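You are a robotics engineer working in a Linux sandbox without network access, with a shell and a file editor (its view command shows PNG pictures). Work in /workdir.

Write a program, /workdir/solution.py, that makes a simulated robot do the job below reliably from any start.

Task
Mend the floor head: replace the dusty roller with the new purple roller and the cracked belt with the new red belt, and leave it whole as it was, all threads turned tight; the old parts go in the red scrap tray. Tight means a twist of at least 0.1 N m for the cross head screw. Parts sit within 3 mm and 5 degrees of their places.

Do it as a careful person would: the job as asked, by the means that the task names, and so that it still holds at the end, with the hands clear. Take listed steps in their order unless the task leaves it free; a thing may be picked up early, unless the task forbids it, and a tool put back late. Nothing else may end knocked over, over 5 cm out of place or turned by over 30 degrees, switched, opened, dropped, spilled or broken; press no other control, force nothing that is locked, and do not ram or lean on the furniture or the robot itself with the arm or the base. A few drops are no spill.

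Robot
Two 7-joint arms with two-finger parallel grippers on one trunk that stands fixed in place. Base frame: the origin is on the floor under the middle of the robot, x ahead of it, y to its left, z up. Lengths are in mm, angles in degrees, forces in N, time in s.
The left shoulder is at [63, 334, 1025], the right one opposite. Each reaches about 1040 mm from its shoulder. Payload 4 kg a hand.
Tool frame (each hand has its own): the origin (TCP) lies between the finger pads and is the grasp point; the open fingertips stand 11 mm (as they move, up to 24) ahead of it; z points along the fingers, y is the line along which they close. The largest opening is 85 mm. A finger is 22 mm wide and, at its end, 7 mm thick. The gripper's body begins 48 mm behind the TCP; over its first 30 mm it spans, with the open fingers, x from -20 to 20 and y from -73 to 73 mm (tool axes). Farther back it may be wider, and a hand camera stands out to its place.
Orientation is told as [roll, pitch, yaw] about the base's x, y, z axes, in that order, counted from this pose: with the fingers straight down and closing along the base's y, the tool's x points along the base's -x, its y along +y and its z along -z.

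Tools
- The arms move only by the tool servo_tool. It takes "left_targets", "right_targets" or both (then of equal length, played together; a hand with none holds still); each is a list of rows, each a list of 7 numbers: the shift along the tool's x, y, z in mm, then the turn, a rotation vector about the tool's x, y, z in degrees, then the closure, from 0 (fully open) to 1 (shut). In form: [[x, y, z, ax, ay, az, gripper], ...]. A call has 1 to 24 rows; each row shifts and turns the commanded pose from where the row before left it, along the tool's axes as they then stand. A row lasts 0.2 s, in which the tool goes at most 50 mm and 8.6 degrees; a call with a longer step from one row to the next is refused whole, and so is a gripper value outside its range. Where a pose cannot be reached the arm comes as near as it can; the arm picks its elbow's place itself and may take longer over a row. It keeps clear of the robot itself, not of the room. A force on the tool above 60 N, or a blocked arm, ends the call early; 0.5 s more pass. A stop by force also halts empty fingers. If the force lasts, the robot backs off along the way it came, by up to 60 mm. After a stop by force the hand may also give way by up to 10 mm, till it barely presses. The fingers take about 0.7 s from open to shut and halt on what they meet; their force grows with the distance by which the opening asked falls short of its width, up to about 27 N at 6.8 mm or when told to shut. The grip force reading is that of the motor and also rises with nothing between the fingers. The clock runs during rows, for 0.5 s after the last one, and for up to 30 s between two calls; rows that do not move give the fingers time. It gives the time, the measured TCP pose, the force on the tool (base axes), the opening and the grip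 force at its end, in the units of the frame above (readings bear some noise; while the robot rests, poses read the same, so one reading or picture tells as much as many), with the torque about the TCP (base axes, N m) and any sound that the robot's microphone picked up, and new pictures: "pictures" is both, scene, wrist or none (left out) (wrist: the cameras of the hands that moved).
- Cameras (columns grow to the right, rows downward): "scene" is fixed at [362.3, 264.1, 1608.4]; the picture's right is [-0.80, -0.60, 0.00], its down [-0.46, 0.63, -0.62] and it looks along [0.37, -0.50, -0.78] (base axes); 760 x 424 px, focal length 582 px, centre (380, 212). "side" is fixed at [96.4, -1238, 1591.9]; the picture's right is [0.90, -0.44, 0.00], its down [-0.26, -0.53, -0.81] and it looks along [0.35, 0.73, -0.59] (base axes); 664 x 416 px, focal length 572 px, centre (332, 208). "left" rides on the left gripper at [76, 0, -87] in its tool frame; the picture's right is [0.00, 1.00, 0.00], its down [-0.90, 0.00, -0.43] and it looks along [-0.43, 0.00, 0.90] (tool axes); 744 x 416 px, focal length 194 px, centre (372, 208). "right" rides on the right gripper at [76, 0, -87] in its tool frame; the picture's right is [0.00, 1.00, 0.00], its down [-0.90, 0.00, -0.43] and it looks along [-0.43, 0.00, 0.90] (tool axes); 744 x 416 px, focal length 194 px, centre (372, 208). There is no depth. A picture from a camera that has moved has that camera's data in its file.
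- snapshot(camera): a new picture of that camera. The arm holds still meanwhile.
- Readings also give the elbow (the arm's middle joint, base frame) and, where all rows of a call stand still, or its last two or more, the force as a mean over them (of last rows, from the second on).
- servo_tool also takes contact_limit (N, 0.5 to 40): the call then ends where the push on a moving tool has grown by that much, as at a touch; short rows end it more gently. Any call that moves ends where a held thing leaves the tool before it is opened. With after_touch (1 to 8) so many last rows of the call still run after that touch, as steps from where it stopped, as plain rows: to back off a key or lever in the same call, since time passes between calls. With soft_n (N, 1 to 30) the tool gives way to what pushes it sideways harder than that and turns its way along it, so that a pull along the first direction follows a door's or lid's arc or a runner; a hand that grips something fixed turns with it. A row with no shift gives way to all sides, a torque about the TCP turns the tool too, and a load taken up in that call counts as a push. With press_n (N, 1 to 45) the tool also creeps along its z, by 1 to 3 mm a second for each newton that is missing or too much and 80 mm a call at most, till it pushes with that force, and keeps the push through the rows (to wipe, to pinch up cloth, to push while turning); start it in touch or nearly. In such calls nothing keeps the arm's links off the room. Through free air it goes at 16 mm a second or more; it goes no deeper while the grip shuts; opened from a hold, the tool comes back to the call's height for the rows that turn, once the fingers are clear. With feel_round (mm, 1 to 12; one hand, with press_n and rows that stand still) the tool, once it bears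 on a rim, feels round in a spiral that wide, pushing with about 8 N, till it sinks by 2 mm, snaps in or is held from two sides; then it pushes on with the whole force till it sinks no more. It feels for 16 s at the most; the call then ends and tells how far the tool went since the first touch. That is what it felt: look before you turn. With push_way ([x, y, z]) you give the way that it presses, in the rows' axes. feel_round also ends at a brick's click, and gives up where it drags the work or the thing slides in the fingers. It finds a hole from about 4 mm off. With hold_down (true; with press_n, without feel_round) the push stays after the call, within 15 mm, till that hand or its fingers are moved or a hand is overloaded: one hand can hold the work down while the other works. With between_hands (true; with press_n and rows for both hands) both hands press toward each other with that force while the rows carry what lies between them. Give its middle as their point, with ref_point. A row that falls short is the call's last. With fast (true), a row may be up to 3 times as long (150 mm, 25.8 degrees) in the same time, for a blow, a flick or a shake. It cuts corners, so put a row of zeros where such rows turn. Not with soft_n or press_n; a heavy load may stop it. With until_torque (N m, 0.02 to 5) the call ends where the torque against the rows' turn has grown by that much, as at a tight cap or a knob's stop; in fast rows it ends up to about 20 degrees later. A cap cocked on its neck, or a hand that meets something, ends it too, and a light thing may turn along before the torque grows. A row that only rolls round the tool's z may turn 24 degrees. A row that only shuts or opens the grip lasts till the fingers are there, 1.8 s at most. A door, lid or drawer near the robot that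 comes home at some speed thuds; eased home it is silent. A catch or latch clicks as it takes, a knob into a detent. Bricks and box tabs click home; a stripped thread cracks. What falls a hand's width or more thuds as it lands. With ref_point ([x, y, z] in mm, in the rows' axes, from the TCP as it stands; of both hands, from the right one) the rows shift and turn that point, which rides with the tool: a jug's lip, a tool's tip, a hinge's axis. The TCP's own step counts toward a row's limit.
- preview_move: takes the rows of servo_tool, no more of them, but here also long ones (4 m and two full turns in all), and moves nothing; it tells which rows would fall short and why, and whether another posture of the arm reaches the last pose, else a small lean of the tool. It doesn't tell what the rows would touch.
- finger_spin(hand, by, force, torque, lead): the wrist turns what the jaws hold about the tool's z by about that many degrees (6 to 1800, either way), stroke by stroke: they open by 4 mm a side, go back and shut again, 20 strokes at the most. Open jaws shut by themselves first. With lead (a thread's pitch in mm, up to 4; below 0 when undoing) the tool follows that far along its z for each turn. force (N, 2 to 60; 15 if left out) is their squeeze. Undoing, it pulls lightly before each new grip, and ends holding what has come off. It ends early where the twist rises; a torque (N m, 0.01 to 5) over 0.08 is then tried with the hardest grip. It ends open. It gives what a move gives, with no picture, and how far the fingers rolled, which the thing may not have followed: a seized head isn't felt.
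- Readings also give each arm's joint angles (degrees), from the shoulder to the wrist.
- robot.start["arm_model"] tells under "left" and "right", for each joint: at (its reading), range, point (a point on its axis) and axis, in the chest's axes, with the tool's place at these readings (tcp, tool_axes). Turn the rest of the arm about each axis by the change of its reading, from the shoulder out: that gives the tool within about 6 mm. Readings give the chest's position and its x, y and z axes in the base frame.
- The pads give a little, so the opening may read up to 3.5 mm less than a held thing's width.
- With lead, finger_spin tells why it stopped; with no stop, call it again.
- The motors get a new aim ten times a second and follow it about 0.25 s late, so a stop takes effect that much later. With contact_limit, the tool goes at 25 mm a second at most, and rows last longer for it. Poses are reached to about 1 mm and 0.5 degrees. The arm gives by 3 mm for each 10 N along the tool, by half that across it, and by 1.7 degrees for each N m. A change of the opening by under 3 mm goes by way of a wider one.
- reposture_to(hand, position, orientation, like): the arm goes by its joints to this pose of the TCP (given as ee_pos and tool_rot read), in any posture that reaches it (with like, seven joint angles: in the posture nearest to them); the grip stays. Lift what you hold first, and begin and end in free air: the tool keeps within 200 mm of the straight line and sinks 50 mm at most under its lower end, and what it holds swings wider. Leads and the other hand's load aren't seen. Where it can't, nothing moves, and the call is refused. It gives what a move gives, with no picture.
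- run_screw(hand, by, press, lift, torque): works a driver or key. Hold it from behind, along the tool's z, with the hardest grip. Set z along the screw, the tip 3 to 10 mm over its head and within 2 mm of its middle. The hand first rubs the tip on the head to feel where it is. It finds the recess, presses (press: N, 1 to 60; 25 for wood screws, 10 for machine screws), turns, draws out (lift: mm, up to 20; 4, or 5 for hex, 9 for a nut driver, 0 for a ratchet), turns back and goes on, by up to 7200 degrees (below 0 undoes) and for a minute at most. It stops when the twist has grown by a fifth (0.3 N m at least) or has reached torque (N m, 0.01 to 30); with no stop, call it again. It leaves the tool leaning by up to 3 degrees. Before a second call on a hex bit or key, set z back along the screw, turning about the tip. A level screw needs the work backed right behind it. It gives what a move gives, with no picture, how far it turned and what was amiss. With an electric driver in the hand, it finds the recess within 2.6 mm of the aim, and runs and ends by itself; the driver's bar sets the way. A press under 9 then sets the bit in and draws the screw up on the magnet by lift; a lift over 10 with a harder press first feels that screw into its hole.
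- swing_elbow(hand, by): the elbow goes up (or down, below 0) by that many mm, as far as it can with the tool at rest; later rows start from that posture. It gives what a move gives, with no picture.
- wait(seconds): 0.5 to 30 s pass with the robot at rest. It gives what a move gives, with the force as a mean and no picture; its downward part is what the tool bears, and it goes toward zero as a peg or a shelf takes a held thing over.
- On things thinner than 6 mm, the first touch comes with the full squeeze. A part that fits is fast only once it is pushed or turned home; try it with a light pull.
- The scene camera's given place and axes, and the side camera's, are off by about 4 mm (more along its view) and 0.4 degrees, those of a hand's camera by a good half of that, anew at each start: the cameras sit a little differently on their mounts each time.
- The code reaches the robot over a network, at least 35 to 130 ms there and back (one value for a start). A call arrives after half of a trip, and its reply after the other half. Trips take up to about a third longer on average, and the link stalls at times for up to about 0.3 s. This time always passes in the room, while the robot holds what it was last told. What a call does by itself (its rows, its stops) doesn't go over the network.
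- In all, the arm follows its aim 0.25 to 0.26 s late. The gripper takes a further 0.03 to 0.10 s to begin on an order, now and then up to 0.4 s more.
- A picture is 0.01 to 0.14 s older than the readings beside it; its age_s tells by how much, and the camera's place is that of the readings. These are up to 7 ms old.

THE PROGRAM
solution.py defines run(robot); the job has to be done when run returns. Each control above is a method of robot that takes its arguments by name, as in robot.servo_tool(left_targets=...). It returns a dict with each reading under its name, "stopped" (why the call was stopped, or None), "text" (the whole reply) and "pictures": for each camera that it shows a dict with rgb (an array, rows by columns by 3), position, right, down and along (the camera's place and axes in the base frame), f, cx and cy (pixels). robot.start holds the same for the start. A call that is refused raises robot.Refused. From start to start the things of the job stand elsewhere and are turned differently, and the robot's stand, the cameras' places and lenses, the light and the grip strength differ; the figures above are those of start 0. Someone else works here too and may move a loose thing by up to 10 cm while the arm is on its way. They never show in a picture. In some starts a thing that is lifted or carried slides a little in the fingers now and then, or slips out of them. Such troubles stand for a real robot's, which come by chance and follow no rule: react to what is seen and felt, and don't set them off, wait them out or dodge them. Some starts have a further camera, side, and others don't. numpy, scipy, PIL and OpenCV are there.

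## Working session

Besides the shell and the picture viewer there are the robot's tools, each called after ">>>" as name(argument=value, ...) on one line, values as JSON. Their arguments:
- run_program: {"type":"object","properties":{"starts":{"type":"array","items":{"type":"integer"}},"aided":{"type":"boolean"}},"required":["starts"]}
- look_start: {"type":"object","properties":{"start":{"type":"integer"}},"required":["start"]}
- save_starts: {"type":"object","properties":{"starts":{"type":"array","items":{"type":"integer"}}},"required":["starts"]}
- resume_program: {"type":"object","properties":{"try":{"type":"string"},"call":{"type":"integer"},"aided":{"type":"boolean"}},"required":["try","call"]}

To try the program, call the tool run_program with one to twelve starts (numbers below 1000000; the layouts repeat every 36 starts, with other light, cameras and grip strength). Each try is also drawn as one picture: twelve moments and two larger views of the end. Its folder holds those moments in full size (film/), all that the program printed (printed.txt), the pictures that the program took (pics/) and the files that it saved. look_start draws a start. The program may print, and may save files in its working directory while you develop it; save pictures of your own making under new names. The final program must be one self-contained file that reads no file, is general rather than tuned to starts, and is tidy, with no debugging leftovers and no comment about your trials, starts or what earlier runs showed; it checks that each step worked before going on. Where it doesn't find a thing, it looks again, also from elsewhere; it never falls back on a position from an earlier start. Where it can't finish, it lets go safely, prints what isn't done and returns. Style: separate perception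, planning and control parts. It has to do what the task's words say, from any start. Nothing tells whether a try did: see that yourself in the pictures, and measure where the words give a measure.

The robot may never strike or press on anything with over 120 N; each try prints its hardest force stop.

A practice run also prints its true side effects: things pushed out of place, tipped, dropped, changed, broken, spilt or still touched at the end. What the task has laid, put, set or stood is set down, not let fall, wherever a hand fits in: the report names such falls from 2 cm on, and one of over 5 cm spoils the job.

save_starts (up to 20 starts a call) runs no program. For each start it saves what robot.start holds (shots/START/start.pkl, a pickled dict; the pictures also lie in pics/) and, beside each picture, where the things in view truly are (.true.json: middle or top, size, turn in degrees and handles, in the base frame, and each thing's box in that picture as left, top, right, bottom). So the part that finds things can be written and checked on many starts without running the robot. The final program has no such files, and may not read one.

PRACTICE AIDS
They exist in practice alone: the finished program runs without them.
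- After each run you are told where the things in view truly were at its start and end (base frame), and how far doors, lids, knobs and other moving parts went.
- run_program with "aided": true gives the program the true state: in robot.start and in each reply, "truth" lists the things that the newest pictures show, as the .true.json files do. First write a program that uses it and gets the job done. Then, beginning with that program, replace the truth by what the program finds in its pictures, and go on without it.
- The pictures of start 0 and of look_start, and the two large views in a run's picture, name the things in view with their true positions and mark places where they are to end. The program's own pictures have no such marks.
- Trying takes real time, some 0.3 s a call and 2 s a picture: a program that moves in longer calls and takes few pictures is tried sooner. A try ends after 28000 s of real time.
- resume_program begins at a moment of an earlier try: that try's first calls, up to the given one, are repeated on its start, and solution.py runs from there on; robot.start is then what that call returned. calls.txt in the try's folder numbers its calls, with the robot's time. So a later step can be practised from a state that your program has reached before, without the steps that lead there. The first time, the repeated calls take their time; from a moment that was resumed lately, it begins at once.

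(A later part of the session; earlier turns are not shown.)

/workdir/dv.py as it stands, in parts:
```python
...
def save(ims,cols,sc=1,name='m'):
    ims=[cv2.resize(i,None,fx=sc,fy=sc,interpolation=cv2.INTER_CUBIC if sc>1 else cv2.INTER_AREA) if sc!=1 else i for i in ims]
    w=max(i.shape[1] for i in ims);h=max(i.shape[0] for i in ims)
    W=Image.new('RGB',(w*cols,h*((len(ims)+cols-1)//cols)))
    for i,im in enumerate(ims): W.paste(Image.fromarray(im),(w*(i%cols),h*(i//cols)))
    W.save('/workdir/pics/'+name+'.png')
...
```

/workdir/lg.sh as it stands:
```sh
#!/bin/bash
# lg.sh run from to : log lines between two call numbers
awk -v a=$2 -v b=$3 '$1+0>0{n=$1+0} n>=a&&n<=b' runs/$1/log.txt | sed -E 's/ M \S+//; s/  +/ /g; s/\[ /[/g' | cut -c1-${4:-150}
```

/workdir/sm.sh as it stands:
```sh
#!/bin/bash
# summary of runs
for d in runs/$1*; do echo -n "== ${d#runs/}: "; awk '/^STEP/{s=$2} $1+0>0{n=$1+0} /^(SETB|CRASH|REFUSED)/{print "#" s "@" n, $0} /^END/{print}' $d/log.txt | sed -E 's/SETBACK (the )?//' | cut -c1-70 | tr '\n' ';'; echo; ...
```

>>> run_program(starts=[37,38,39,43,45,52,56,60], aided=true)

```text
start 37: the program ran to its end; ended at 914 s after 475 calls; force stops 0; side effects: none; picture: runs/053_start37/film.png
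truly, at the start (base frame, mm): purple roller middle [552.0, -248.0, 743.0], turned -90.0 degrees; red belt middle [619.0, -402.0, 733.0], turned 72.0 degrees; yellow belt cover middle [685.0, -146.0, 767.0], turned -90.0 degrees; grey sole plate middle [685.0, -263.0, 786.0], turned -90.0 degrees; cross head screw middle [693.0, -188.0, 781.0], turned -90.0 degrees; cross head screw middle [693.0, -354.0, 781.0], turned -90.0 degrees; cross head screw middle [741.0, -205.0, 781.0], turned -90.0 degrees; dusty roller middle [647.0, -253.0, 760.0], turned -90.0 degrees; scrap top [658.0, -570.0, 724.0], turned -90.0 degrees; electric cross screwdriver middle [829.0, -460.0, 879.0], turned -90.0 degrees; red scrap tray middle [658.0, -570.0, 732.0], turned -90.0 degrees; way bar (green end pushed in: it drives in; red: o middle [834.0, -460.0, 828.0], slid to -5.0 (shut -5.0, open 5.0); electric cross screwdriver shaft middle [828.0, -460.0, 775.0], turned to 0.0 degrees (shut 0.0, open 360.0); yellow bristle strip middle [610.0, -725.0, 785.0], turned -90.0 degrees; green bristle strip middle [660.0, -725.0, 785.0], turned -90.0 degrees; green bristle strip middle [710.0, -725.0, 785.0], turned -90.0 degrees
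truly, at the end (base frame, mm): purple roller middle [647.0, -253.0, 760.0], turned -90.0 degrees; red belt middle [676.0, -149.0, 760.0], turned -90.0 degrees; yellow belt cover middle [685.0, -146.0, 767.0], turned -90.0 degrees; grey sole plate middle [685.0, -263.0, 786.0], turned -90.0 degrees; cross head screw middle [693.0, -188.0, 781.0], turned -98.0 degrees; cross head screw middle [741.0, -205.0, 781.0], turned 76.0 degrees; dusty roller middle [658.0, -587.0, 742.0], turned -179.0 degrees; cracked belt middle [657.0, -545.0, 737.0], turned -90.0 degrees; scrap top [658.0, -570.0, 724.0], turned -90.0 degrees; blue mailer right front ear middle [477.0, 461.0, 721.0], turned to -0.0 degrees (shut 90.0, open 0.0); blue mailer right wall top middle [560.0, 415.0, 721.0], turned to 0.0 degrees (shut 90.0, open 0.0); blue mailer right inner wall middle [560.0, 381.0, 721.0], turned to 0.0 degrees (shut 90.0, open 0.0); blue mailer right outer wall middle [560.0, 450.0, 721.0], turned to -0.0 degrees (shut 90.0, open 0.0); electric cross screwdriver middle [828.0, -463.0, 879.0], turned -90.0 degrees; red scrap tray middle [658.0, -570.0, 732.0], turned -90.0 degrees; yellow bristle strip middle [610.0, -725.0, 785.0], turned -90.0 degrees
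truly, parts that move: way bar (green end pushed in: it drives in; red: o slides from -5 (shut) to 5 (open) mm: -5 at the start, -5 to 5 on the way, 5 at the end; electric cross screwdriver shaft turns from 0 (shut) to 360 (open) degrees: 0 at the start, -549.7 to 11217.9 on the way, -549.7 at the end; blue mailer right front ear turns from 90 (shut) to 0 (open) degrees: -0 at the start, -0 to -0 on the way, -0 at the end; blue mailer right wall top turns from 90 (shut) to 0 (open) degrees: 0 at the start, 0 to 0 on the way, 0 at the end; blue mailer right inner wall turns from 90 (shut) to 0 (open) degrees: 0 at the start, 0 to 0 on the way, 0 at the end; blue mailer right outer wall turns from 90 (shut) to 0 (open) degrees: -0 at the start, -0 to -0 on the way, -0 at the end; blue mailer front wall turns from 90 (shut) to 0 (open) degrees: 0 at the start, 0 to 0 on the way, 0 at the end; blue mailer right back ear turns from 90 (shut) to 0 (open) degrees: 0 at the start, 0 to 0 on the way, 0 at the end
ok 0

start 38: the program ran to its end; ended at 920 s after 453 calls; force stops 0; side effects: none; picture: runs/053_start38/film.png
truly, at the start (base frame, mm): purple roller middle [694.0, -57.0, 738.0], turned 170.0 degrees; red belt middle [504.0, -199.0, 724.0], turned -110.0 degrees; yellow belt cover middle [685.0, -146.0, 767.0], turned -90.0 degrees; grey sole plate middle [685.0, -263.0, 786.0], turned -90.0 degrees; dusty roller middle [647.0, -253.0, 760.0], turned -90.0 degrees; scrap top [658.0, -570.0, 724.0], turned -90.0 degrees; electric cross screwdriver middle [829.0, -460.0, 879.0], turned -90.0 degrees; way bar (green end pushed in: it drives in; red: o middle [834.0, -460.0, 828.0], slid to -5.0 (shut -5.0, open 5.0); address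 label middle [713.0, 250.0, 795.0], turned -90.0 degrees; red scrap tray middle [658.0, -570.0, 732.0], turned -90.0 degrees; electric cross screwdriver shaft middle [828.0, -460.0, 775.0], turned to 0.0 degrees (shut 0.0, open 360.0); yellow bristle strip middle [610.0, -725.0, 785.0], turned -90.0 degrees; label feeder middle [761.0, 250.0, 757.0], turned -90.0 degrees
truly, at the end (base frame, mm): purple roller middle [647.0, -253.0, 760.0], turned -90.0 degrees; red belt middle [677.0, -148.0, 760.0], turned -89.0 degrees; yellow belt cover middle [685.0, -146.0, 767.0], turned -90.0 degrees; grey sole plate middle [685.0, -263.0, 786.0], turned -90.0 degrees; cross head screw middle [693.0, -188.0, 781.0], turned -86.0 degrees; dusty roller middle [659.0, -583.0, 742.0], turned -179.0 degrees; cracked belt middle [659.0, -544.0, 737.0], turned -90.0 degrees; scrap top [658.0, -570.0, 724.0], turned -90.0 degrees; blue mailer right front ear middle [476.0, 461.0, 721.0], turned to -0.0 degrees (shut 90.0, open 0.0); blue mailer right wall top middle [560.0, 415.0, 721.0], turned to 0.0 degrees (shut 90.0, open 0.0); blue mailer right inner wall middle [560.0, 381.0, 721.0], turned to 0.0 degrees (shut 90.0, open 0.0); blue mailer right outer wall middle [560.0, 450.0, 721.0], turned to -0.0 degrees (shut 90.0, open 0.0); electric cross screwdriver middle [831.0, -459.0, 879.0], turned -90.0 degrees; red scrap tray middle [658.0, -570.0, 732.0], turned -90.0 degrees; yellow bristle strip middle [610.0, -725.0, 785.0], turned -90.0 degrees; blue mailer front wall middle [475.0, 580.0, 721.0], turned to 0.0 degrees (shut 90.0, open 0.0)
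truly, parts that move: way bar (green end pushed in: it drives in; red: o slides from -5 (shut) to 5 (open) mm: -5 at the start, -5 to 5 on the way, 5 at the end; electric cross screwdriver shaft turns from 0 (shut) to 360 (open) degrees: 0 at the start, 0 to 11363.9 on the way, 4166.6 at the end; blue mailer right front ear turns from 90 (shut) to 0 (open) degrees: -0 at the start, -0 to -0 on the way, -0 at the end; blue mailer right wall top turns from 90 (shut) to 0 (open) degrees: 0 at the start, 0 to 0 on the way, 0 at the end; blue mailer right inner wall turns from 90 (shut) to 0 (open) degrees: 0 at the start, 0 to 0 on the way, 0 at the end; blue mailer right outer wall turns from 90 (shut) to 0 (open) degrees: -0 at the start, -0 to -0 on the way, -0 at the end; blue mailer front wall turns from 90 (shut) to 0 (open) degrees: 0 at the start, 0 to 0 on the way, 0 at the end; blue mailer right back ear turns from 90 (shut) to 0 (open) degrees: 0 at the start, 0 to 0 on the way, 0 at the end
ok 0

start 39: the program ran to its end; ended at 809 s after 433 calls; force stops 0; side effects: none; picture: runs/053_start39/film.png
truly, at the start (base frame, mm): purple roller middle [552.0, -248.0, 743.0], turned -90.0 degrees; red belt middle [611.0, -476.0, 733.0], turned -113.0 degrees; yellow belt cover middle [685.0, -146.0, 767.0], turned -90.0 degrees; grey sole plate middle [685.0, -263.0, 786.0], turned -90.0 degrees; dusty roller middle [647.0, -253.0, 760.0], turned -90.0 degrees; scrap top [658.0, -570.0, 724.0], turned -90.0 degrees; address label middle [713.0, 250.0, 795.0], turned -90.0 degrees; yellow bristle strip middle [610.0, -725.0, 785.0], turned -90.0 degrees; label feeder middle [761.0, 250.0, 757.0], turned -90.0 degrees; red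 scrap tray middle [658.0, -570.0, 732.0], turned -90.0 degrees; electric cross screwdriver middle [829.0, -460.0, 879.0], turned -90.0 degrees; green bristle strip middle [660.0, -725.0, 785.0], turned -90.0 degrees
truly, at the end (base frame, mm): purple roller middle [647.0, -253.0, 760.0], turned -90.0 degrees; red belt middle [676.0, -148.0, 760.0], turned -90.0 degrees; yellow belt cover middle [685.0, -146.0, 767.0], turned -90.0 degrees; grey sole plate middle [685.0, -263.0, 786.0], turned -90.0 degrees; cross head screw middle [693.0, -188.0, 781.0], turned 13.0 degrees; dusty roller middle [660.0, -586.0, 743.0], turned 180.0 degrees; cracked belt middle [660.0, -546.0, 737.0], turned -90.0 degrees; scrap top [659.0, -569.0, 724.0], turned -90.0 degrees; blue mailer right front ear middle [476.0, 461.0, 721.0], turned to -0.0 degrees (shut 90.0, open 0.0); blue mailer right wall top middle [560.0, 415.0, 721.0], turned to 0.0 degrees (shut 90.0, open 0.0); blue mailer right inner wall middle [560.0, 381.0, 721.0], turned to 0.0 degrees (shut 90.0, open 0.0); blue mailer right outer wall middle [560.0, 450.0, 721.0], turned to -0.0 degrees (shut 90.0, open 0.0); electric cross screwdriver middle [831.0, -459.0, 879.0], turned -90.0 degrees; red scrap tray middle [659.0, -569.0, 732.0], turned -90.0 degrees; yellow bristle strip middle [610.0, -725.0, 785.0], turned -90.0 degrees; blue mailer front wall middle [475.0, 580.0, 721.0], turned to 0.0 degrees (shut 90.0, open 0.0)
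truly, parts that move: blue mailer right front ear turns from 90 (shut) to 0 (open) degrees: -0 at the start, -0 to -0 on the way, -0 at the end; blue mailer right wall top turns from 90 (shut) to 0 (open) degrees: 0 at the start, 0 to 0 on the way, 0 at the end; blue mailer right inner wall turns from 90 (shut) to 0 (open) degrees: 0 at the start, 0 to 0 on the way, 0 at the end; blue mailer right outer wall turns from 90 (shut) to 0 (open) degrees: -0 at the start, -0 to -0 on the way, -0 at the end; blue mailer front wall turns from 90 (shut) to 0 (open) degrees: 0 at the start, 0 to 0 on the way, 0 at the end; blue mailer right back ear turns from 90 (shut) to 0 (open) degrees: 0 at the start, 0 to 0 on the way, 0 at the end; way bar (green end pushed in: it drives in; red: o slides from -5 (shut) to 5 (open) mm: -5 at the start, -5 to 5 on the way, 5 at the end; electric cross screwdriver shaft turns from 0 (shut) to 360 (open) degrees: 0 at the start, 0 to 11413.3 on the way, 4344.1 at the end
ok 1

start 43: the program ran to its end; ended at 878 s after 463 calls; force stops 0; side effects: none; picture: runs/053_start43/film.png
truly, at the start (base frame, mm): purple roller middle [552.0, -248.0, 743.0], turned -90.0 degrees; red belt middle [500.0, -442.0, 724.0], turned 11.0 degrees; yellow belt cover middle [685.0, -146.0, 767.0], turned -90.0 degrees; grey sole plate middle [685.0, -263.0, 786.0], turned -90.0 degrees; cross head screw middle [693.0, -188.0, 781.0], turned -90.0 degrees; cross head screw middle [741.0, -205.0, 781.0], turned -90.0 degrees; dusty roller middle [647.0, -253.0, 760.0], turned -90.0 degrees; scrap top [658.0, -570.0, 724.0], turned -90.0 degrees; electric cross screwdriver middle [829.0, -460.0, 879.0], turned -90.0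 degrees; red scrap tray middle [658.0, -570.0, 732.0], turned -90.0 degrees; way bar (green end pushed in: it drives in; red: o middle [834.0, -460.0, 828.0], slid to -5.0 (shut -5.0, open 5.0)
truly, at the end (base frame, mm): purple roller middle [647.0, -254.0, 760.0], turned -90.0 degrees; red belt middle [675.0, -149.0, 760.0], turned -90.0 degrees; yellow belt cover middle [685.0, -146.0, 767.0], turned -90.0 degrees; grey sole plate middle [685.0, -263.0, 786.0], turned -90.0 degrees; cross head screw middle [693.0, -188.0, 781.0], turned -116.0 degrees; cross head screw middle [741.0, -205.0, 781.0], turned 136.0 degrees; dusty roller middle [656.0, -590.0, 742.0], turned 0.0 degrees; cracked belt middle [658.0, -543.0, 737.0], turned -90.0 degrees; scrap top [658.0, -571.0, 724.0], turned -90.0 degrees; blue mailer right front ear middle [477.0, 461.0, 721.0], turned to -0.0 degrees (shut 90.0, open 0.0); blue mailer right wall top middle [560.0, 415.0, 721.0], turned to 0.0 degrees (shut 90.0, open 0.0); blue mailer right inner wall middle [560.0, 381.0, 721.0], turned to 0.0 degrees (shut 90.0, open 0.0); blue mailer right outer wall middle [560.0, 450.0, 721.0], turned to -0.0 degrees (shut 90.0, open 0.0); electric cross screwdriver middle [829.0, -461.0, 879.0], turned -90.0 degrees; red scrap tray middle [658.0, -571.0, 732.0], turned -90.0 degrees; yellow bristle strip middle [610.0, -725.0, 785.0], turned -90.0 degrees
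truly, parts that move: way bar (green end pushed in: it drives in; red: o slides from -5 (shut) to 5 (open) mm: -5 at the start, -5 to 5 on the way, 5 at the end; blue mailer right front ear turns from 90 (shut) to 0 (open) degrees: -0 at the start, -0 to -0 on the way, -0 at the end; blue mailer right wall top turns from 90 (shut) to 0 (open) degrees: 0 at the start, 0 to 0 on the way, 0 at the end; blue mailer right inner wall turns from 90 (shut) to 0 (open) degrees: 0 at the start, 0 to 0 on the way, 0 at the end; blue mailer right outer wall turns from 90 (shut) to 0 (open) degrees: -0 at the start, -0 to -0 on the way, -0 at the end; blue mailer front wall turns from 90 (shut) to 0 (open) degrees: 0 at the start, 0 to 0 on the way, 0 at the end; blue mailer right back ear turns from 90 (shut) to 0 (open) degrees: 0 at the start, 0 to 0 on the way, 0 at the end; electric cross screwdriver shaft turns from 0 (shut) to 360 (open) degrees: 0 at the start, 0 to 10828.3 on the way, 3662.7 at the end
ok 1

start 45: the program ran to its end; ended at 886 s after 448 calls; force stops 0; side effects: none; picture: runs/053_start45/film.png
truly, at the start (base frame, mm): purple roller middle [552.0, -248.0, 743.0], turned -90.0 degrees; red belt middle [842.0, -364.0, 724.0], turned -87.0 degrees; yellow belt cover middle [685.0, -146.0, 767.0], turned -90.0 degrees; grey sole plate middle [685.0, -263.0, 786.0], turned -90.0 degrees; cross head screw middle [693.0, -188.0, 781.0], turned -90.0 degrees; cross head screw middle [693.0, -354.0, 781.0], turned -90.0 degrees; cross head screw middle [741.0, -205.0, 781.0], turned -90.0 degrees; cross head screw middle [741.0, -340.0, 781.0], turned -90.0 degrees; dusty roller middle [647.0, -253.0, 760.0], turned -90.0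 degrees; scrap top [658.0, -570.0, 724.0], turned -90.0 degrees; electric cross screwdriver middle [829.0, -460.0, 879.0], turned -90.0 degrees; red scrap tray middle [658.0, -570.0, 732.0], turned -90.0 degrees; yellow bristle strip middle [610.0, -725.0, 785.0], turned -90.0 degrees; green bristle strip middle [660.0, -725.0, 785.0], turned -90.0 degrees
truly, at the end (base frame, mm): purple roller middle [647.0, -254.0, 760.0], turned -90.0 degrees; red belt middle [676.0, -149.0, 760.0], turned -89.0 degrees; yellow belt cover middle [685.0, -146.0, 767.0], turned -90.0 degrees; grey sole plate middle [685.0, -263.0, 786.0], turned -90.0 degrees; cross head screw middle [693.0, -188.0, 781.0], turned -7.0 degrees; cross head screw middle [741.0, -205.0, 781.0], turned -174.0 degrees; cross head screw middle [741.0, -340.0, 781.0], turned -142.0 degrees; dusty roller middle [659.0, -585.0, 742.0], turned -179.0 degrees; cracked belt middle [660.0, -545.0, 737.0], turned -89.0 degrees; scrap top [658.0, -570.0, 724.0], turned -90.0 degrees; blue mailer right front ear middle [477.0, 461.0, 721.0], turned to -0.0 degrees (shut 90.0, open 0.0); blue mailer right wall top middle [560.0, 415.0, 721.0], turned to 0.0 degrees (shut 90.0, open 0.0); blue mailer right inner wall middle [560.0, 381.0, 721.0], turned to 0.0 degrees (shut 90.0, open 0.0); blue mailer right outer wall middle [560.0, 450.0, 721.0], turned to -0.0 degrees (shut 90.0, open 0.0); electric cross screwdriver middle [828.0, -463.0, 879.0], turned -90.0 degrees; red scrap tray middle [658.0, -570.0, 732.0], turned -90.0 degrees
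truly, parts that move: blue mailer right front ear turns from 90 (shut) to 0 (open) degrees: -0 at the start, -0 to -0 on the way, -0 at the end; blue mailer right wall top turns from 90 (shut) to 0 (open) degrees: 0 at the start, 0 to 0 on the way, 0 at the end; blue mailer right inner wall turns from 90 (shut) to 0 (open) degrees: 0 at the start, 0 to 0 on the way, 0 at the end; blue mailer right outer wall turns from 90 (shut) to 0 (open) degrees: -0 at the start, -0 to -0 on the way, -0 at the end; blue mailer front wall turns from 90 (shut) to 0 (open) degrees: 0 at the start, 0 to 0 on the way, 0 at the end; way bar (green end pushed in: it drives in; red: o slides from -5 (shut) to 5 (open) mm: -5 at the start, -5 to 5 on the way, 5 at the end; electric cross screwdriver shaft turns from 0 (shut) to 360 (open) degrees: 0 at the start, 0 to 12132.3 on the way, 5115.9 at the end
ok 1

start 52: the program ran to its end; ended at 326 s after 186 calls; force stops 0; side effects: none; picture: runs/053_start52/film.png
truly, at the start (base frame, mm): purple roller middle [552.0, -248.0, 743.0], turned -90.0 degrees; red belt middle [827.0, -327.0, 724.0], turned 52.0 degrees; yellow belt cover middle [685.0, -146.0, 767.0], turned -90.0 degrees; grey sole plate middle [685.0, -263.0, 786.0], turned -90.0 degrees; cross head screw middle [693.0, -188.0, 781.0], turned -90.0 degrees; cross head screw middle [741.0, -205.0, 781.0], turned -90.0 degrees; dusty roller middle [647.0, -253.0, 760.0], turned -90.0 degrees; scrap top [658.0, -570.0, 724.0], turned -90.0 degrees; red scrap tray middle [658.0, -570.0, 732.0], turned -90.0 degrees; yellow bristle strip middle [610.0, -725.0, 785.0], turned -90.0 degrees; electric cross screwdriver middle [829.0, -460.0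, 879.0], turned -90.0 degrees; green bristle strip middle [660.0, -725.0, 785.0], turned -90.0 degrees; way bar (green end pushed in: it drives in; red: o middle [834.0, -460.0, 828.0], slid to -5.0 (shut -5.0, open 5.0)
truly, at the end (base frame, mm): purple roller middle [552.0, -248.0, 743.0], turned -90.0 degrees; red belt middle [827.0, -327.0, 724.0], turned 52.0 degrees; yellow belt cover middle [685.0, -146.0, 767.0], turned -90.0 degrees; grey sole plate middle [685.0, -264.0, 786.0], turned -90.0 degrees; cross head screw middle [693.0, -188.0, 786.0], turned -3.0 degrees; cross head screw middle [693.0, -355.0, 786.0], turned -29.0 degrees; cross head screw middle [741.0, -205.0, 786.0], turned 81.0 degrees; cross head screw middle [741.0, -340.0, 786.0], turned -57.0 degrees; dusty roller middle [647.0, -253.0, 760.0], turned -90.0 degrees; scrap top [658.0, -570.0, 724.0], turned -90.0 degrees; electric cross screwdriver shaft middle [828.0, -460.0, 775.0], turned to 13397.2 degrees (shut 0.0, open 360.0); way bar (green end pushed in: it drives in; red: o middle [833.0, -459.0, 828.0], slid to -5.0 (shut -5.0, open 5.0); electric cross screwdriver middle [828.0, -459.0, 879.0], turned -90.0 degrees; leaflet middle [929.0, -140.0, 868.0], turned -90.0 degrees; red scrap tray middle [658.0, -570.0, 732.0], turned -90.0 degrees; blue mailer right inner wall middle [560.0, 381.0, 721.0], turned to 0.0 degrees (shut 90.0, open 0.0)
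truly, parts that move: way bar (green end pushed in: it drives in; red: o slides from -5 (shut) to 5 (open) mm: -5 at the start, -5 to -5 on the way, -5 at the end; blue mailer right front ear turns from 90 (shut) to 0 (open) degrees: -0 at the start, -0 to -0 on the way, -0 at the end; blue mailer right wall top turns from 90 (shut) to 0 (open) degrees: 0 at the start, 0 to 0 on the way, 0 at the end; blue mailer right inner wall turns from 90 (shut) to 0 (open) degrees: 0 at the start, 0 to 0 on the way, 0 at the end; blue mailer right outer wall turns from 90 (shut) to 0 (open) degrees: -0 at the start, -0 to -0 on the way, -0 at the end; blue mailer front wall turns from 90 (shut) to 0 (open) degrees: 0 at the start, 0 to 0 on the way, 0 at the end; blue mailer right back ear turns from 90 (shut) to 0 (open) degrees: 0 at the start, 0 to 0 on the way, 0 at the end; electric cross screwdriver shaft turns from 0 (shut) to 360 (open) degrees: 0 at the start, 0 to 13397.2 on the way, 13397.2 at the end
FAILED ['3:thing is in the way of the new', '3:thing is in the way of the new']

start 56: the program ran to its end; ended at 582 s after 288 calls; force stops 0; side effects: fh belt is still touched; picture: runs/053_start56/film.png
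truly, at the start (base frame, mm): purple roller middle [604.0, -30.0, 738.0], turned -28.0 degrees; red belt middle [539.0, -486.0, 724.0], turned 148.0 degrees; yellow belt cover middle [685.0, -146.0, 767.0], turned -90.0 degrees; grey sole plate middle [685.0, -263.0, 786.0], turned -90.0 degrees; dusty roller middle [647.0, -253.0, 760.0], turned -90.0 degrees; scrap top [658.0, -570.0, 724.0], turned -90.0 degrees; electric cross screwdriver middle [829.0, -460.0, 879.0], turned -90.0 degrees; red scrap tray middle [658.0, -570.0, 732.0], turned -90.0 degrees; address label middle [713.0, 250.0, 795.0], turned -90.0 degrees; yellow bristle strip middle [610.0, -725.0, 785.0], turned -90.0 degrees; way bar (green end pushed in: it drives in; red: o middle [834.0, -460.0, 828.0], slid to -5.0 (shut -5.0, open 5.0); green bristle strip middle [660.0, -725.0, 785.0], turned -90.0 degrees; label feeder middle [761.0, 250.0, 757.0], turned -90.0 degrees; green bristle strip middle [710.0, -725.0, 785.0], turned -90.0 degrees
truly, at the end (base frame, mm): purple roller middle [647.0, -253.0, 760.0], turned -90.0 degrees; red belt middle [578.0, -105.0, 876.0], turned 18.0 degrees; yellow belt cover middle [593.0, 78.0, 747.0], turned -120.0 degrees; grey sole plate middle [750.0, -282.0, 792.0], turned -90.0 degrees; cross head screw middle [759.0, -206.0, 787.0], turned -161.0 degrees; cross head screw middle [759.0, -372.0, 787.0], turned 138.0 degrees; cross head screw middle [807.0, -223.0, 788.0], turned 79.0 degrees; cross head screw middle [807.0, -358.0, 788.0], turned -1.0 degrees; dusty roller middle [659.0, -593.0, 742.0], turned -179.0 degrees; cracked belt middle [660.0, -543.0, 737.0], turned -90.0 degrees; scrap top [658.0, -570.0, 724.0], turned -90.0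 degrees; leaflet middle [907.0, -135.0, 868.0], turned -90.0 degrees; electric cross screwdriver middle [831.0, -460.0, 879.0], turned -89.0 degrees; red scrap tray middle [658.0, -570.0, 732.0], turned -90.0 degrees; address label middle [713.0, 250.0, 795.0], turned -90.0 degrees; yellow bristle strip middle [610.0, -725.0, 785.0], turned -90.0 degrees
truly, parts that move: way bar (green end pushed in: it drives in; red: o slides from -5 (shut) to 5 (open) mm: -5 at the start, -5 to -5 on the way, -5 at the end; blue mailer right front ear turns from 90 (shut) to 0 (open) degrees: -0 at the start, -0 to -0 on the way, -0 at the end; blue mailer right wall top turns from 90 (shut) to 0 (open) degrees: 0 at the start, 0 to 0 on the way, 0 at the end; blue mailer right inner wall turns from 90 (shut) to 0 (open) degrees: 0 at the start, 0 to 0 on the way, 0 at the end; blue mailer right outer wall turns from 90 (shut) to 0 (open) degrees: -0 at the start, -0 to -0 on the way, -0 at the end; blue mailer front wall turns from 90 (shut) to 0 (open) degrees: 0 at the start, 0 to 0 on the way, 0 at the end; blue mailer right back ear turns from 90 (shut) to 0 (open) degrees: 0 at the start, 0 to 0 on the way, 0 at the end; electric cross screwdriver shaft turns from 0 (shut) to 360 (open) degrees: 0 at the start, 0 to 11268.9 on the way, 11268.9 at the end
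FAILED ['8:left arm fell short of a pose', '8:left arm fell short of a pose']

start 60: the program ran to its end; ended at 869 s after 444 calls; force stops 0; side effects: none; picture: runs/053_start60/film.png
truly, at the start (base frame, mm): purple roller middle [552.0, -248.0, 743.0], turned -90.0 degrees; red belt middle [754.0, -431.0, 733.0], turned -10.0 degrees; yellow belt cover middle [685.0, -146.0, 767.0], turned -90.0 degrees; grey sole plate middle [685.0, -263.0, 786.0], turned -90.0 degrees; dusty roller middle [647.0, -253.0, 760.0], turned -90.0 degrees; scrap top [658.0, -570.0, 724.0], turned -90.0 degrees; address label middle [713.0, 250.0, 795.0], turned -90.0 degrees; leaflet middle [902.0, -96.0, 868.0], turned -92.0 degrees
truly, at the end (base frame, mm): purple roller middle [647.0, -254.0, 760.0], turned -90.0 degrees; red belt middle [676.0, -149.0, 760.0], turned -89.0 degrees; yellow belt cover middle [685.0, -146.0, 767.0], turned -90.0 degrees; grey sole plate middle [685.0, -263.0, 786.0], turned -90.0 degrees; cross head screw middle [693.0, -188.0, 781.0], turned -47.0 degrees; dusty roller middle [657.0, -585.0, 742.0], turned -180.0 degrees; cracked belt middle [659.0, -543.0, 737.0], turned -90.0 degrees; scrap top [658.0, -570.0, 724.0], turned -90.0 degrees; blue mailer right front ear middle [477.0, 461.0, 721.0], turned to -0.0 degrees (shut 90.0, open 0.0); blue mailer right wall top middle [560.0, 415.0, 721.0], turned to 0.0 degrees (shut 90.0, open 0.0); blue mailer right inner wall middle [560.0, 381.0, 721.0], turned to 0.0 degrees (shut 90.0, open 0.0); blue mailer right outer wall middle [560.0, 450.0, 721.0], turned to -0.0 degrees (shut 90.0, open 0.0); electric cross screwdriver middle [830.0, -461.0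, 879.0], turned -90.0 degrees; red scrap tray middle [658.0, -570.0, 732.0], turned -90.0 degrees; yellow bristle strip middle [610.0, -725.0, 785.0], turned -90.0 degrees; blue mailer front wall middle [475.0, 580.0, 721.0], turned to 0.0 degrees (shut 90.0, open 0.0)
truly, parts that move: blue mailer right front ear turns from 90 (shut) to 0 (open) degrees: -0 at the start, -0 to -0 on the way, -0 at the end; blue mailer right wall top turns from 90 (shut) to 0 (open) degrees: 0 at the start, 0 to 0 on the way, 0 at the end; blue mailer right inner wall turns from 90 (shut) to 0 (open) degrees: 0 at the start, 0 to 0 on the way, 0 at the end; blue mailer right outer wall turns from 90 (shut) to 0 (open) degrees: -0 at the start, -0 to -0 on the way, -0 at the end; blue mailer front wall turns from 90 (shut) to 0 (open) degrees: 0 at the start, 0 to 0 on the way, 0 at the end; blue mailer right back ear turns from 90 (shut) to 0 (open) degrees: 0 at the start, 0 to 0 on the way, 0 at the end; blue mailer back wall turns from 90 (shut) to 0 (open) degrees: -0 at the start, -0 to -0 on the way, -0 at the end; blue mailer left front ear turns from 90 (shut) to 0 (open) degrees: -0 at the start, -0 to -0 on the way, -0 at the end
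ok 2
```

```bash
cd /workdir && cp -r src /tmp/src_053 && ./sm.sh 053 && ./lg.sh 053_start56 255 290 170
```

```text
== 053_start37: END real 1573;
== 053_start38: END real 1544;
== 053_start39: #10@324 sole plate caught on something;END real 1352;
== 053_start43: #7@209 new roller slipped out of the fingers;END real 1372;
== 053_start45: #3@113 new belt slipped out of the fingers;END real 1385;
== 053_start52: #3@121 something is in the way of the new belt;#3@140 something is in the way of the new belt;#3@159 something is in the way of the new belt;#3@186 something is in the way of the new belt;
== 053_start56: #8@267 left arm fell short of a pose;#8@274 left arm fell short of a pose;#8@281 left arm fell short of a pose;#8@288 left arm fell short of a pose;
== 053_start60: #3@109 something is in the way of the new belt;#3@130 right arm fell short of a pose;END real 1329;
255 l 4 554.7,-65,943.9 57.8,29.6,-144.9 F -0.9,-0.1,-0.7 w 27.5 
256 l 11 c 585.8,-88.9,923.9 57.8,29.6,-144.8 F 1.1,-1,-0.4 w 27.5 
257 l 2 585,-90.2,923.7 57.7,29.5,-144.5 F -1.5,-0.7,-0.4 w 9.0 
258 r 1 594.2,-158.4,889.2 0.5,45.1,-89.6 F 0,-1.3,-0.5 w 14.9 
259 r 10 594.6,-250.4,981.3 0.5,45.1,-89.6 F 0.2,0.4,-0.3 w 14.9 
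260 r 24 533.5,-399.4,1024.3 -4.9,-14.9,108.5 F -0.1,0.2,0 w 14.9 
261 r 15 500,-478.5,1049.1 0.1,0,20 F -1.1,-0.5,0.3 w 14.9 
262 l 16 572.9,-54.6,920.2 0,0.1,179.9 F -0.2,0.5,0.4 w 8.5 
263 r 1 500.1,-478.7,1049 0.1,0,20 F -0.1,-0.5,-0.5 w 40.1 
264 r 13 601,-137.1,842.1 54.8,0,0 F 0.1,-0.1,0.1 w 40.1 
265 VIEW 47 right
GAUGE new belt [550.3 -54.7 868.8] [162.5 -0.1 77.4] d [-0.4 -0. -2.1] [-0. 0.7 -0. ] 0.68 169 | T [550, -54, 868] 90.0 129
266 r 13 498.5,-480.6,1047.8 0.1,-0.2,19.8 F -0.4,-0.1,0.4 w 40.1 
267 l 24 586.5,-76.6,924.5 29.9,44.2,129.5 F -0.1,1,0.1 w 8.5 left hand out of reach, approached as far as the arm can: row 21 (row 21: joint 7 at its end (1 is at the sh
SETBACK the left arm fell short of a pose
268 r 0 s 498.4,-480.8,1047.8 0.1,-0.1,19.8 F -0.3,0,0 w 40.1 
269 r 3 498.5,-480.7,1047.8 0.1,-0.1,19.8 F 0.7,-0.4,-0.2 w 40.1 
270 l 22 574.6,-54,919.5 0,0.3,-179.5 F -0.7,0.1,0.5 w 8.5 
271 r 13 601.9,-137.5,840.6 55,-0.2,0.2 F -0.5,-1,-0.4 w 40.1 
272 VIEW 48 right
GAUGE new belt [551.7 -54.2 867.6] [-162.2 -0.8 -77.7] d [-0.5 -0. -0.1] [-0. 0. -0.] 0.65 161 | T [552, -54, 868] 91.0 129
273 r 13 497.1,-480.2,1049.3 0,0.2,20 F 0.3,-0.5,-0.6 w 40.1 
274 l 24 588,-75.9,922.6 30.1,45.8,130.6 F 0.5,0,0.1 w 8.5 left hand out of reach, approached as far as the arm can: row 21 (row 21: joint 7 at its end (1 is at the shoul
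SETBACK the left arm fell short of a pose
275 r 0 s 497.4,-479.8,1049 0,0.2,20 F 0,-0.5,-0.6 w 40.1 
276 r 3 497.4,-479.8,1049 0,0.2,20 F -0.3,-0.2,-0.1 w 40.1 
277 l 22 574.3,-53.4,920.2 0.1,0.3,179.9 F 0.4,0.5,-0.4 w 8.5 
278 r 13 600.7,-137.6,842.4 55.2,-0.1,0.1 F -0.1,0,0.5 w 40.1 
279 VIEW 49 right
GAUGE new belt [551.2 -53.7 868.6] [162.1 -0. 77.9] d [0.1 0. -0.1] [-0. 0.2 -0. ] 0.66 164 | T [552, -53, 868] 90.0 129
280 r 13 497.7,-479.2,1050.2 0.2,0,19.9 F 1,0.3,-0.3 w 40.1 
281 l 24 587.8,-76.5,924.5 30.1,44,129.8 F 0.5,0.5,-1 w 8.5 left hand out of reach, approached as far as the arm can: row 21 (row 21: joint 7 at its end (1 is at the shou
SETBACK the left arm fell short of a pose
282 r 0 s 497.7,-479,1049.9 0.2,0,19.9 F 0,-0.6,-0.3 w 40.1 
283 r 3 497.7,-479,1049.9 0.2,0,19.9 F 0.6,0.3,-0.5 w 40.1 
284 l 22 574.5,-54.2,919.5 0.1,0.4,-179.7 F -0.2,-0.1,-0.4 w 8.5 
285 r 13 601.9,-136.4,842.4 55,0,0.3 F -0.6,-0.6,0.9 w 40.1 
286 VIEW 50 right
GAUGE new belt [551.8 -54.2 867.5] [-162.1 -0.5 -78. ] d [-0.2 -0. 0.4] [0. -0. 0.] 0.65 162 | T [552, -54, 867] 90.0 129
287 r 13 501.1,-479,1047.6 -0.1,0,20 F 0.3,-0.1,-0.6 w 40.1 
288 l 24 587.8,-76.7,924.2 29.6,44.6,130 F 0.1,-0.4,-0.1 w 8.5 left hand out of reach, approached as far as the arm can: row 21 (row 21: joint 7 at its end (1 is at the s
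SETBACK the left arm fell short of a pose
```

```bash
cd /workdir && ./lg.sh 053_start52 118 190 150 | grep -v VIEW | grep -E "SPOT|touch|SETB|STEP|preview"
```

```text
120 r 7 c 812.8,-361.5,758 -12.4,-0.8,77.1 F 0.9,0.1,-0.1 w 29.8 row 5: touch
SETBACK something is in the way of the new belt
SPOT new belt [827. -327.3 723.9] [66.3 -81.2 -76.8] | T [827, -327, 724] 52.0 90
131 preview right hand would fall short: row 6, 7, 8 (row 6: joint 7 at its end (1 is at the shoulder); short by 11.0 mm and 19.0 degrees; another pos
132 preview right hand would fall short: row 6, 7, 8 (row 6: joint 7 at its end (1 is at the shoulder); short by 12.0 mm and 21.0 degrees; another pos
139 r 7 c 812.5,-361.5,760.4 -13.5,-1,77.6 F 2.8,-0.4,-0.2 w 29.6 row 4: touch
SETBACK something is in the way of the new belt
SPOT new belt [827.3 -327.4 724.2] [66.9 -81.6 -76.7] | T [827, -327, 724] 52.0 90
150 preview right hand would fall short: row 6, 7, 8 (row 6: joint 7 at its end (1 is at the shoulder); short by 10.0 mm and 18.0 degrees; another pos
151 preview right hand would fall short: row 6, 7, 8 (row 6: joint 7 at its end (1 is at the shoulder); short by 12.0 mm and 21.0 degrees; another pos
158 r 7 c 809.5,-360.2,765.7 -14.4,-1.3,77.4 F 2.9,0.2,0.9 w 29.7 row 4: touch
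SETBACK something is in the way of the new belt
SPOT new belt [827. -327.2 724.4] [68. -81.6 -76.5] | T [827, -327, 724] 52.0 90
169 preview right hand would fall short: row 6, 7, 8 (row 6: joint 7 at its end (1 is at the shoulder); short by 10.0 mm and 19.0 degrees; another pos
170 preview right hand would fall short: row 6, 7, 8 (row 6: joint 7 at its end (1 is at the shoulder); short by 12.0 mm and 21.0 degrees; another pos
171 preview right hand would fall short: row 6, 7, 8 (row 6: joint 7 at its end (1 is at the shoulder); short by 15.0 mm and 35.0 degrees; another pos
172 preview right hand would fall short: row 6, 7, 8 (row 6: joint 7 at its end (1 is at the shoulder); short by 13.0 mm and 34.0 degrees; another pos
173 preview right hand would fall short: row 6, 7, 8 (row 6: joint 7 at its end (1 is at the shoulder); short by 16.0 mm and 24.0 degrees; another pos
174 preview right hand would fall short: row 6, 7, 8 (row 6: joint 7 at its end (1 is at the shoulder); short by 14.0 mm and 36.0 degrees; another pos
175 preview right hand would fall short: row 6, 7, 8 (row 6: joint 7 at its end (1 is at the shoulder); short by 16.0 mm and 36.0 degrees; another pos
176 preview right hand would fall short: row 5, 6, 7, 8 (row 5: joint 7 at its end (1 is at the shoulder); short by 1.0 mm and 4.0 degrees; another po
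177 preview right hand would fall short: row 6, 7, 8 (row 6: joint 7 at its end (1 is at the shoulder); short by 15.0 mm and 35.0 degrees; another pos
178 preview right hand would fall short: row 6, 7, 8 (row 6: joint 7 at its end (1 is at the shoulder); short by 17.0 mm and 37.0 degrees; another pos
179 preview right hand would fall short: row 6, 7, 8 (row 6: joint 7 at its end (1 is at the shoulder); short by 18.0 mm and 37.0 degrees; another pos
180 preview right hand would fall short: row 6, 7, 8 (row 6: joint 7 at its end (1 is at the shoulder); short by 9.0 mm and 18.0 degrees; another post
185 r 7 c 811.2,-319.9,793.6 -5.5,-11,84.8 F 2.3,1.7,0.5 w 11.3 row 6: touch
SETBACK something is in the way of the new belt
```

```bash
cd /workdir && grep -n "VIEW" runs/053_start52/log.txt | tail -12; ./lg.sh 053_start60 100 150 150 | grep -E "SPOT|touch|SETB|STEP|reach"; ./lg.sh 053_start39 316 340 150 | grep -v VIEW; python - <<'E'
from dv import *
import glob
fs=sorted(glob.glob('/workdir/runs/053_start52/v*.png'))
ims=[np.array(Image.open(f).convert('RGB')) for f in (fs[-3],fs[-2],fs[-4],fs[-1])]
save(ims,2)
E
```

```text
129:109 VIEW 21 right
131:111 VIEW 22 right
137:117 VIEW 23 right
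149:128 VIEW 24 right
151:130 VIEW 25 right
157:136 VIEW 26 right
169:147 VIEW 27 right
171:149 VIEW 28 right
177:155 VIEW 29 right
189:166 VIEW 30 right
191:168 VIEW 31 right
207:184 VIEW 32 right
SPOT new belt [754.4 -430. 731.7] [-6.9 4.5 79.7] | T [754, -431, 733] -10.0 6
108 r 7 c 745.5,-427.8,764.6 14.3,13,-99.6 F 0.2,-0.6,0.7 w 19.9 row 4: touch
SETBACK something is in the way of the new belt
SPOT new belt [754.4 -430.1 731.5] [-4.4 5.2 80. ] | T [754, -431, 733] -10.0 6
130 r 24 629.5,-71.8,900.8 0.4,6.1,1.1 F 0.4,0.6,0 w 9.1 right hand out of reach, approached as far as the arm can: row 21 (row 21: joint 7 at its end
SETBACK the right arm fell short of a pose
135 r 19 c 626.5,-68.6,763.1 -0.3,6.1,0.6 F 0.9,-0.6,0.7 w 9.1 row 16: touch
SPOT new belt [643.4 -63.4 733.1] [-0.1 6.3 -1.3] | T [644, -64, 733] -91.0 6
SPOT sole plate [684. -262.6 785.7] [0. 0. 0.1] | T [685, -263, 786] -90.0 0
316 r 5 c 780.8,-290.8,835.2 -1.2,0.1,90.2 F 0.3,0.3,-0.1 w 32.6 
317 r 7 c 782.5,-288.2,813.3 -1.1,0.1,90.3 F -0.6,-0.7,0.9 w 32.6 row 7: touch
318 r 1 782.8,-288.3,813.3 -1.1,0.1,90.2 F 0.1,-0.5,0.6 w 32.6 
319 r 2 782.8,-288.4,814.6 -1.2,0.1,90.2 F 0.8,0.1,2.5 w 16.0 
320 r 4 c 781.7,-288.6,818.9 -1.2,0.1,90.2 F 0.2,0.3,-1.3 w 16.0 
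321 r 19 c 760.3,-287.7,820.6 -0.8,-0.1,90 F 0.2,0.8,1.8 w 16.0 row 7: touch
322 r 24 c 760.3,-287.9,820.6 -0.7,-0.1,89.9 F -0.2,-0.9,0.3 w 16.0 row 2: touch
323 r 1 760.2,-288.7,820.6 -0.5,0.3,90.4 F 1.1,1.2,0.6 w 30.4 
324 r 6 759.6,-289,867 -0.5,0.3,90.4 F 0.5,0.2,0.1 w 30.4 
SETBACK the sole plate caught on something
325 r 0 s 759.7,-289,866.8 -0.5,0.3,90.4 F -0.6,0.1,0.4 w 30.4 
326 r 1 759.6,-289,866.8 -0.5,0.3,90.4 F -0.8,0.7,-0.4 w 38.4 
327 r 13 c 759.9,-288.2,914.7 -0.5,0.3,90.4 F 0.1,0.4,0.3 w 38.4 
328 l 3 434.4,401.5,1051.9 0.1,0.1,89.8 F 0.3,1,0.4 w 40.0 
329 r 12 763.1,-314.7,873.7 -3,-6.8,20.3 F 0.4,0,-0.3 w 38.4 
330 r 1 763.1,-315,873.2 -2.7,-7,20.3 F -0.2,-0.7,-0.8 w 85.1 
332 r 5 761.7,-211.4,875.4 -2,-7.1,23.2 F -0.5,1.1,0 w 85.1 
SPOT sole plate [732.3 -282.8 785.2] [0. -0. -0.3] | T [731, -281, 791] -90.0 1
335 r 1 761.8,-211.6,875.8 -2,-7.2,23.2 F -0.9,0.9,-1.2 w 32.1 
336 r 12 762.7,-290.3,881.5 0.3,0.1,89.8 F 0.2,0.1,0.1 w 32.1 
338 r 7 c 762.9,-290.4,852.2 0.3,0.1,89.8 F 0.4,0.1,-0.4 w 32.1 
339 r 5 c 762,-290.8,833.9 0.4,0.1,89.8 F -0.4,0.4,-0.8 w 32.1 
340 r 7 c 763.7,-289.1,813.4 0.3,0.1,89.8 F -0.2,-0.1,0.3 w 32.1 row 7: touch
```

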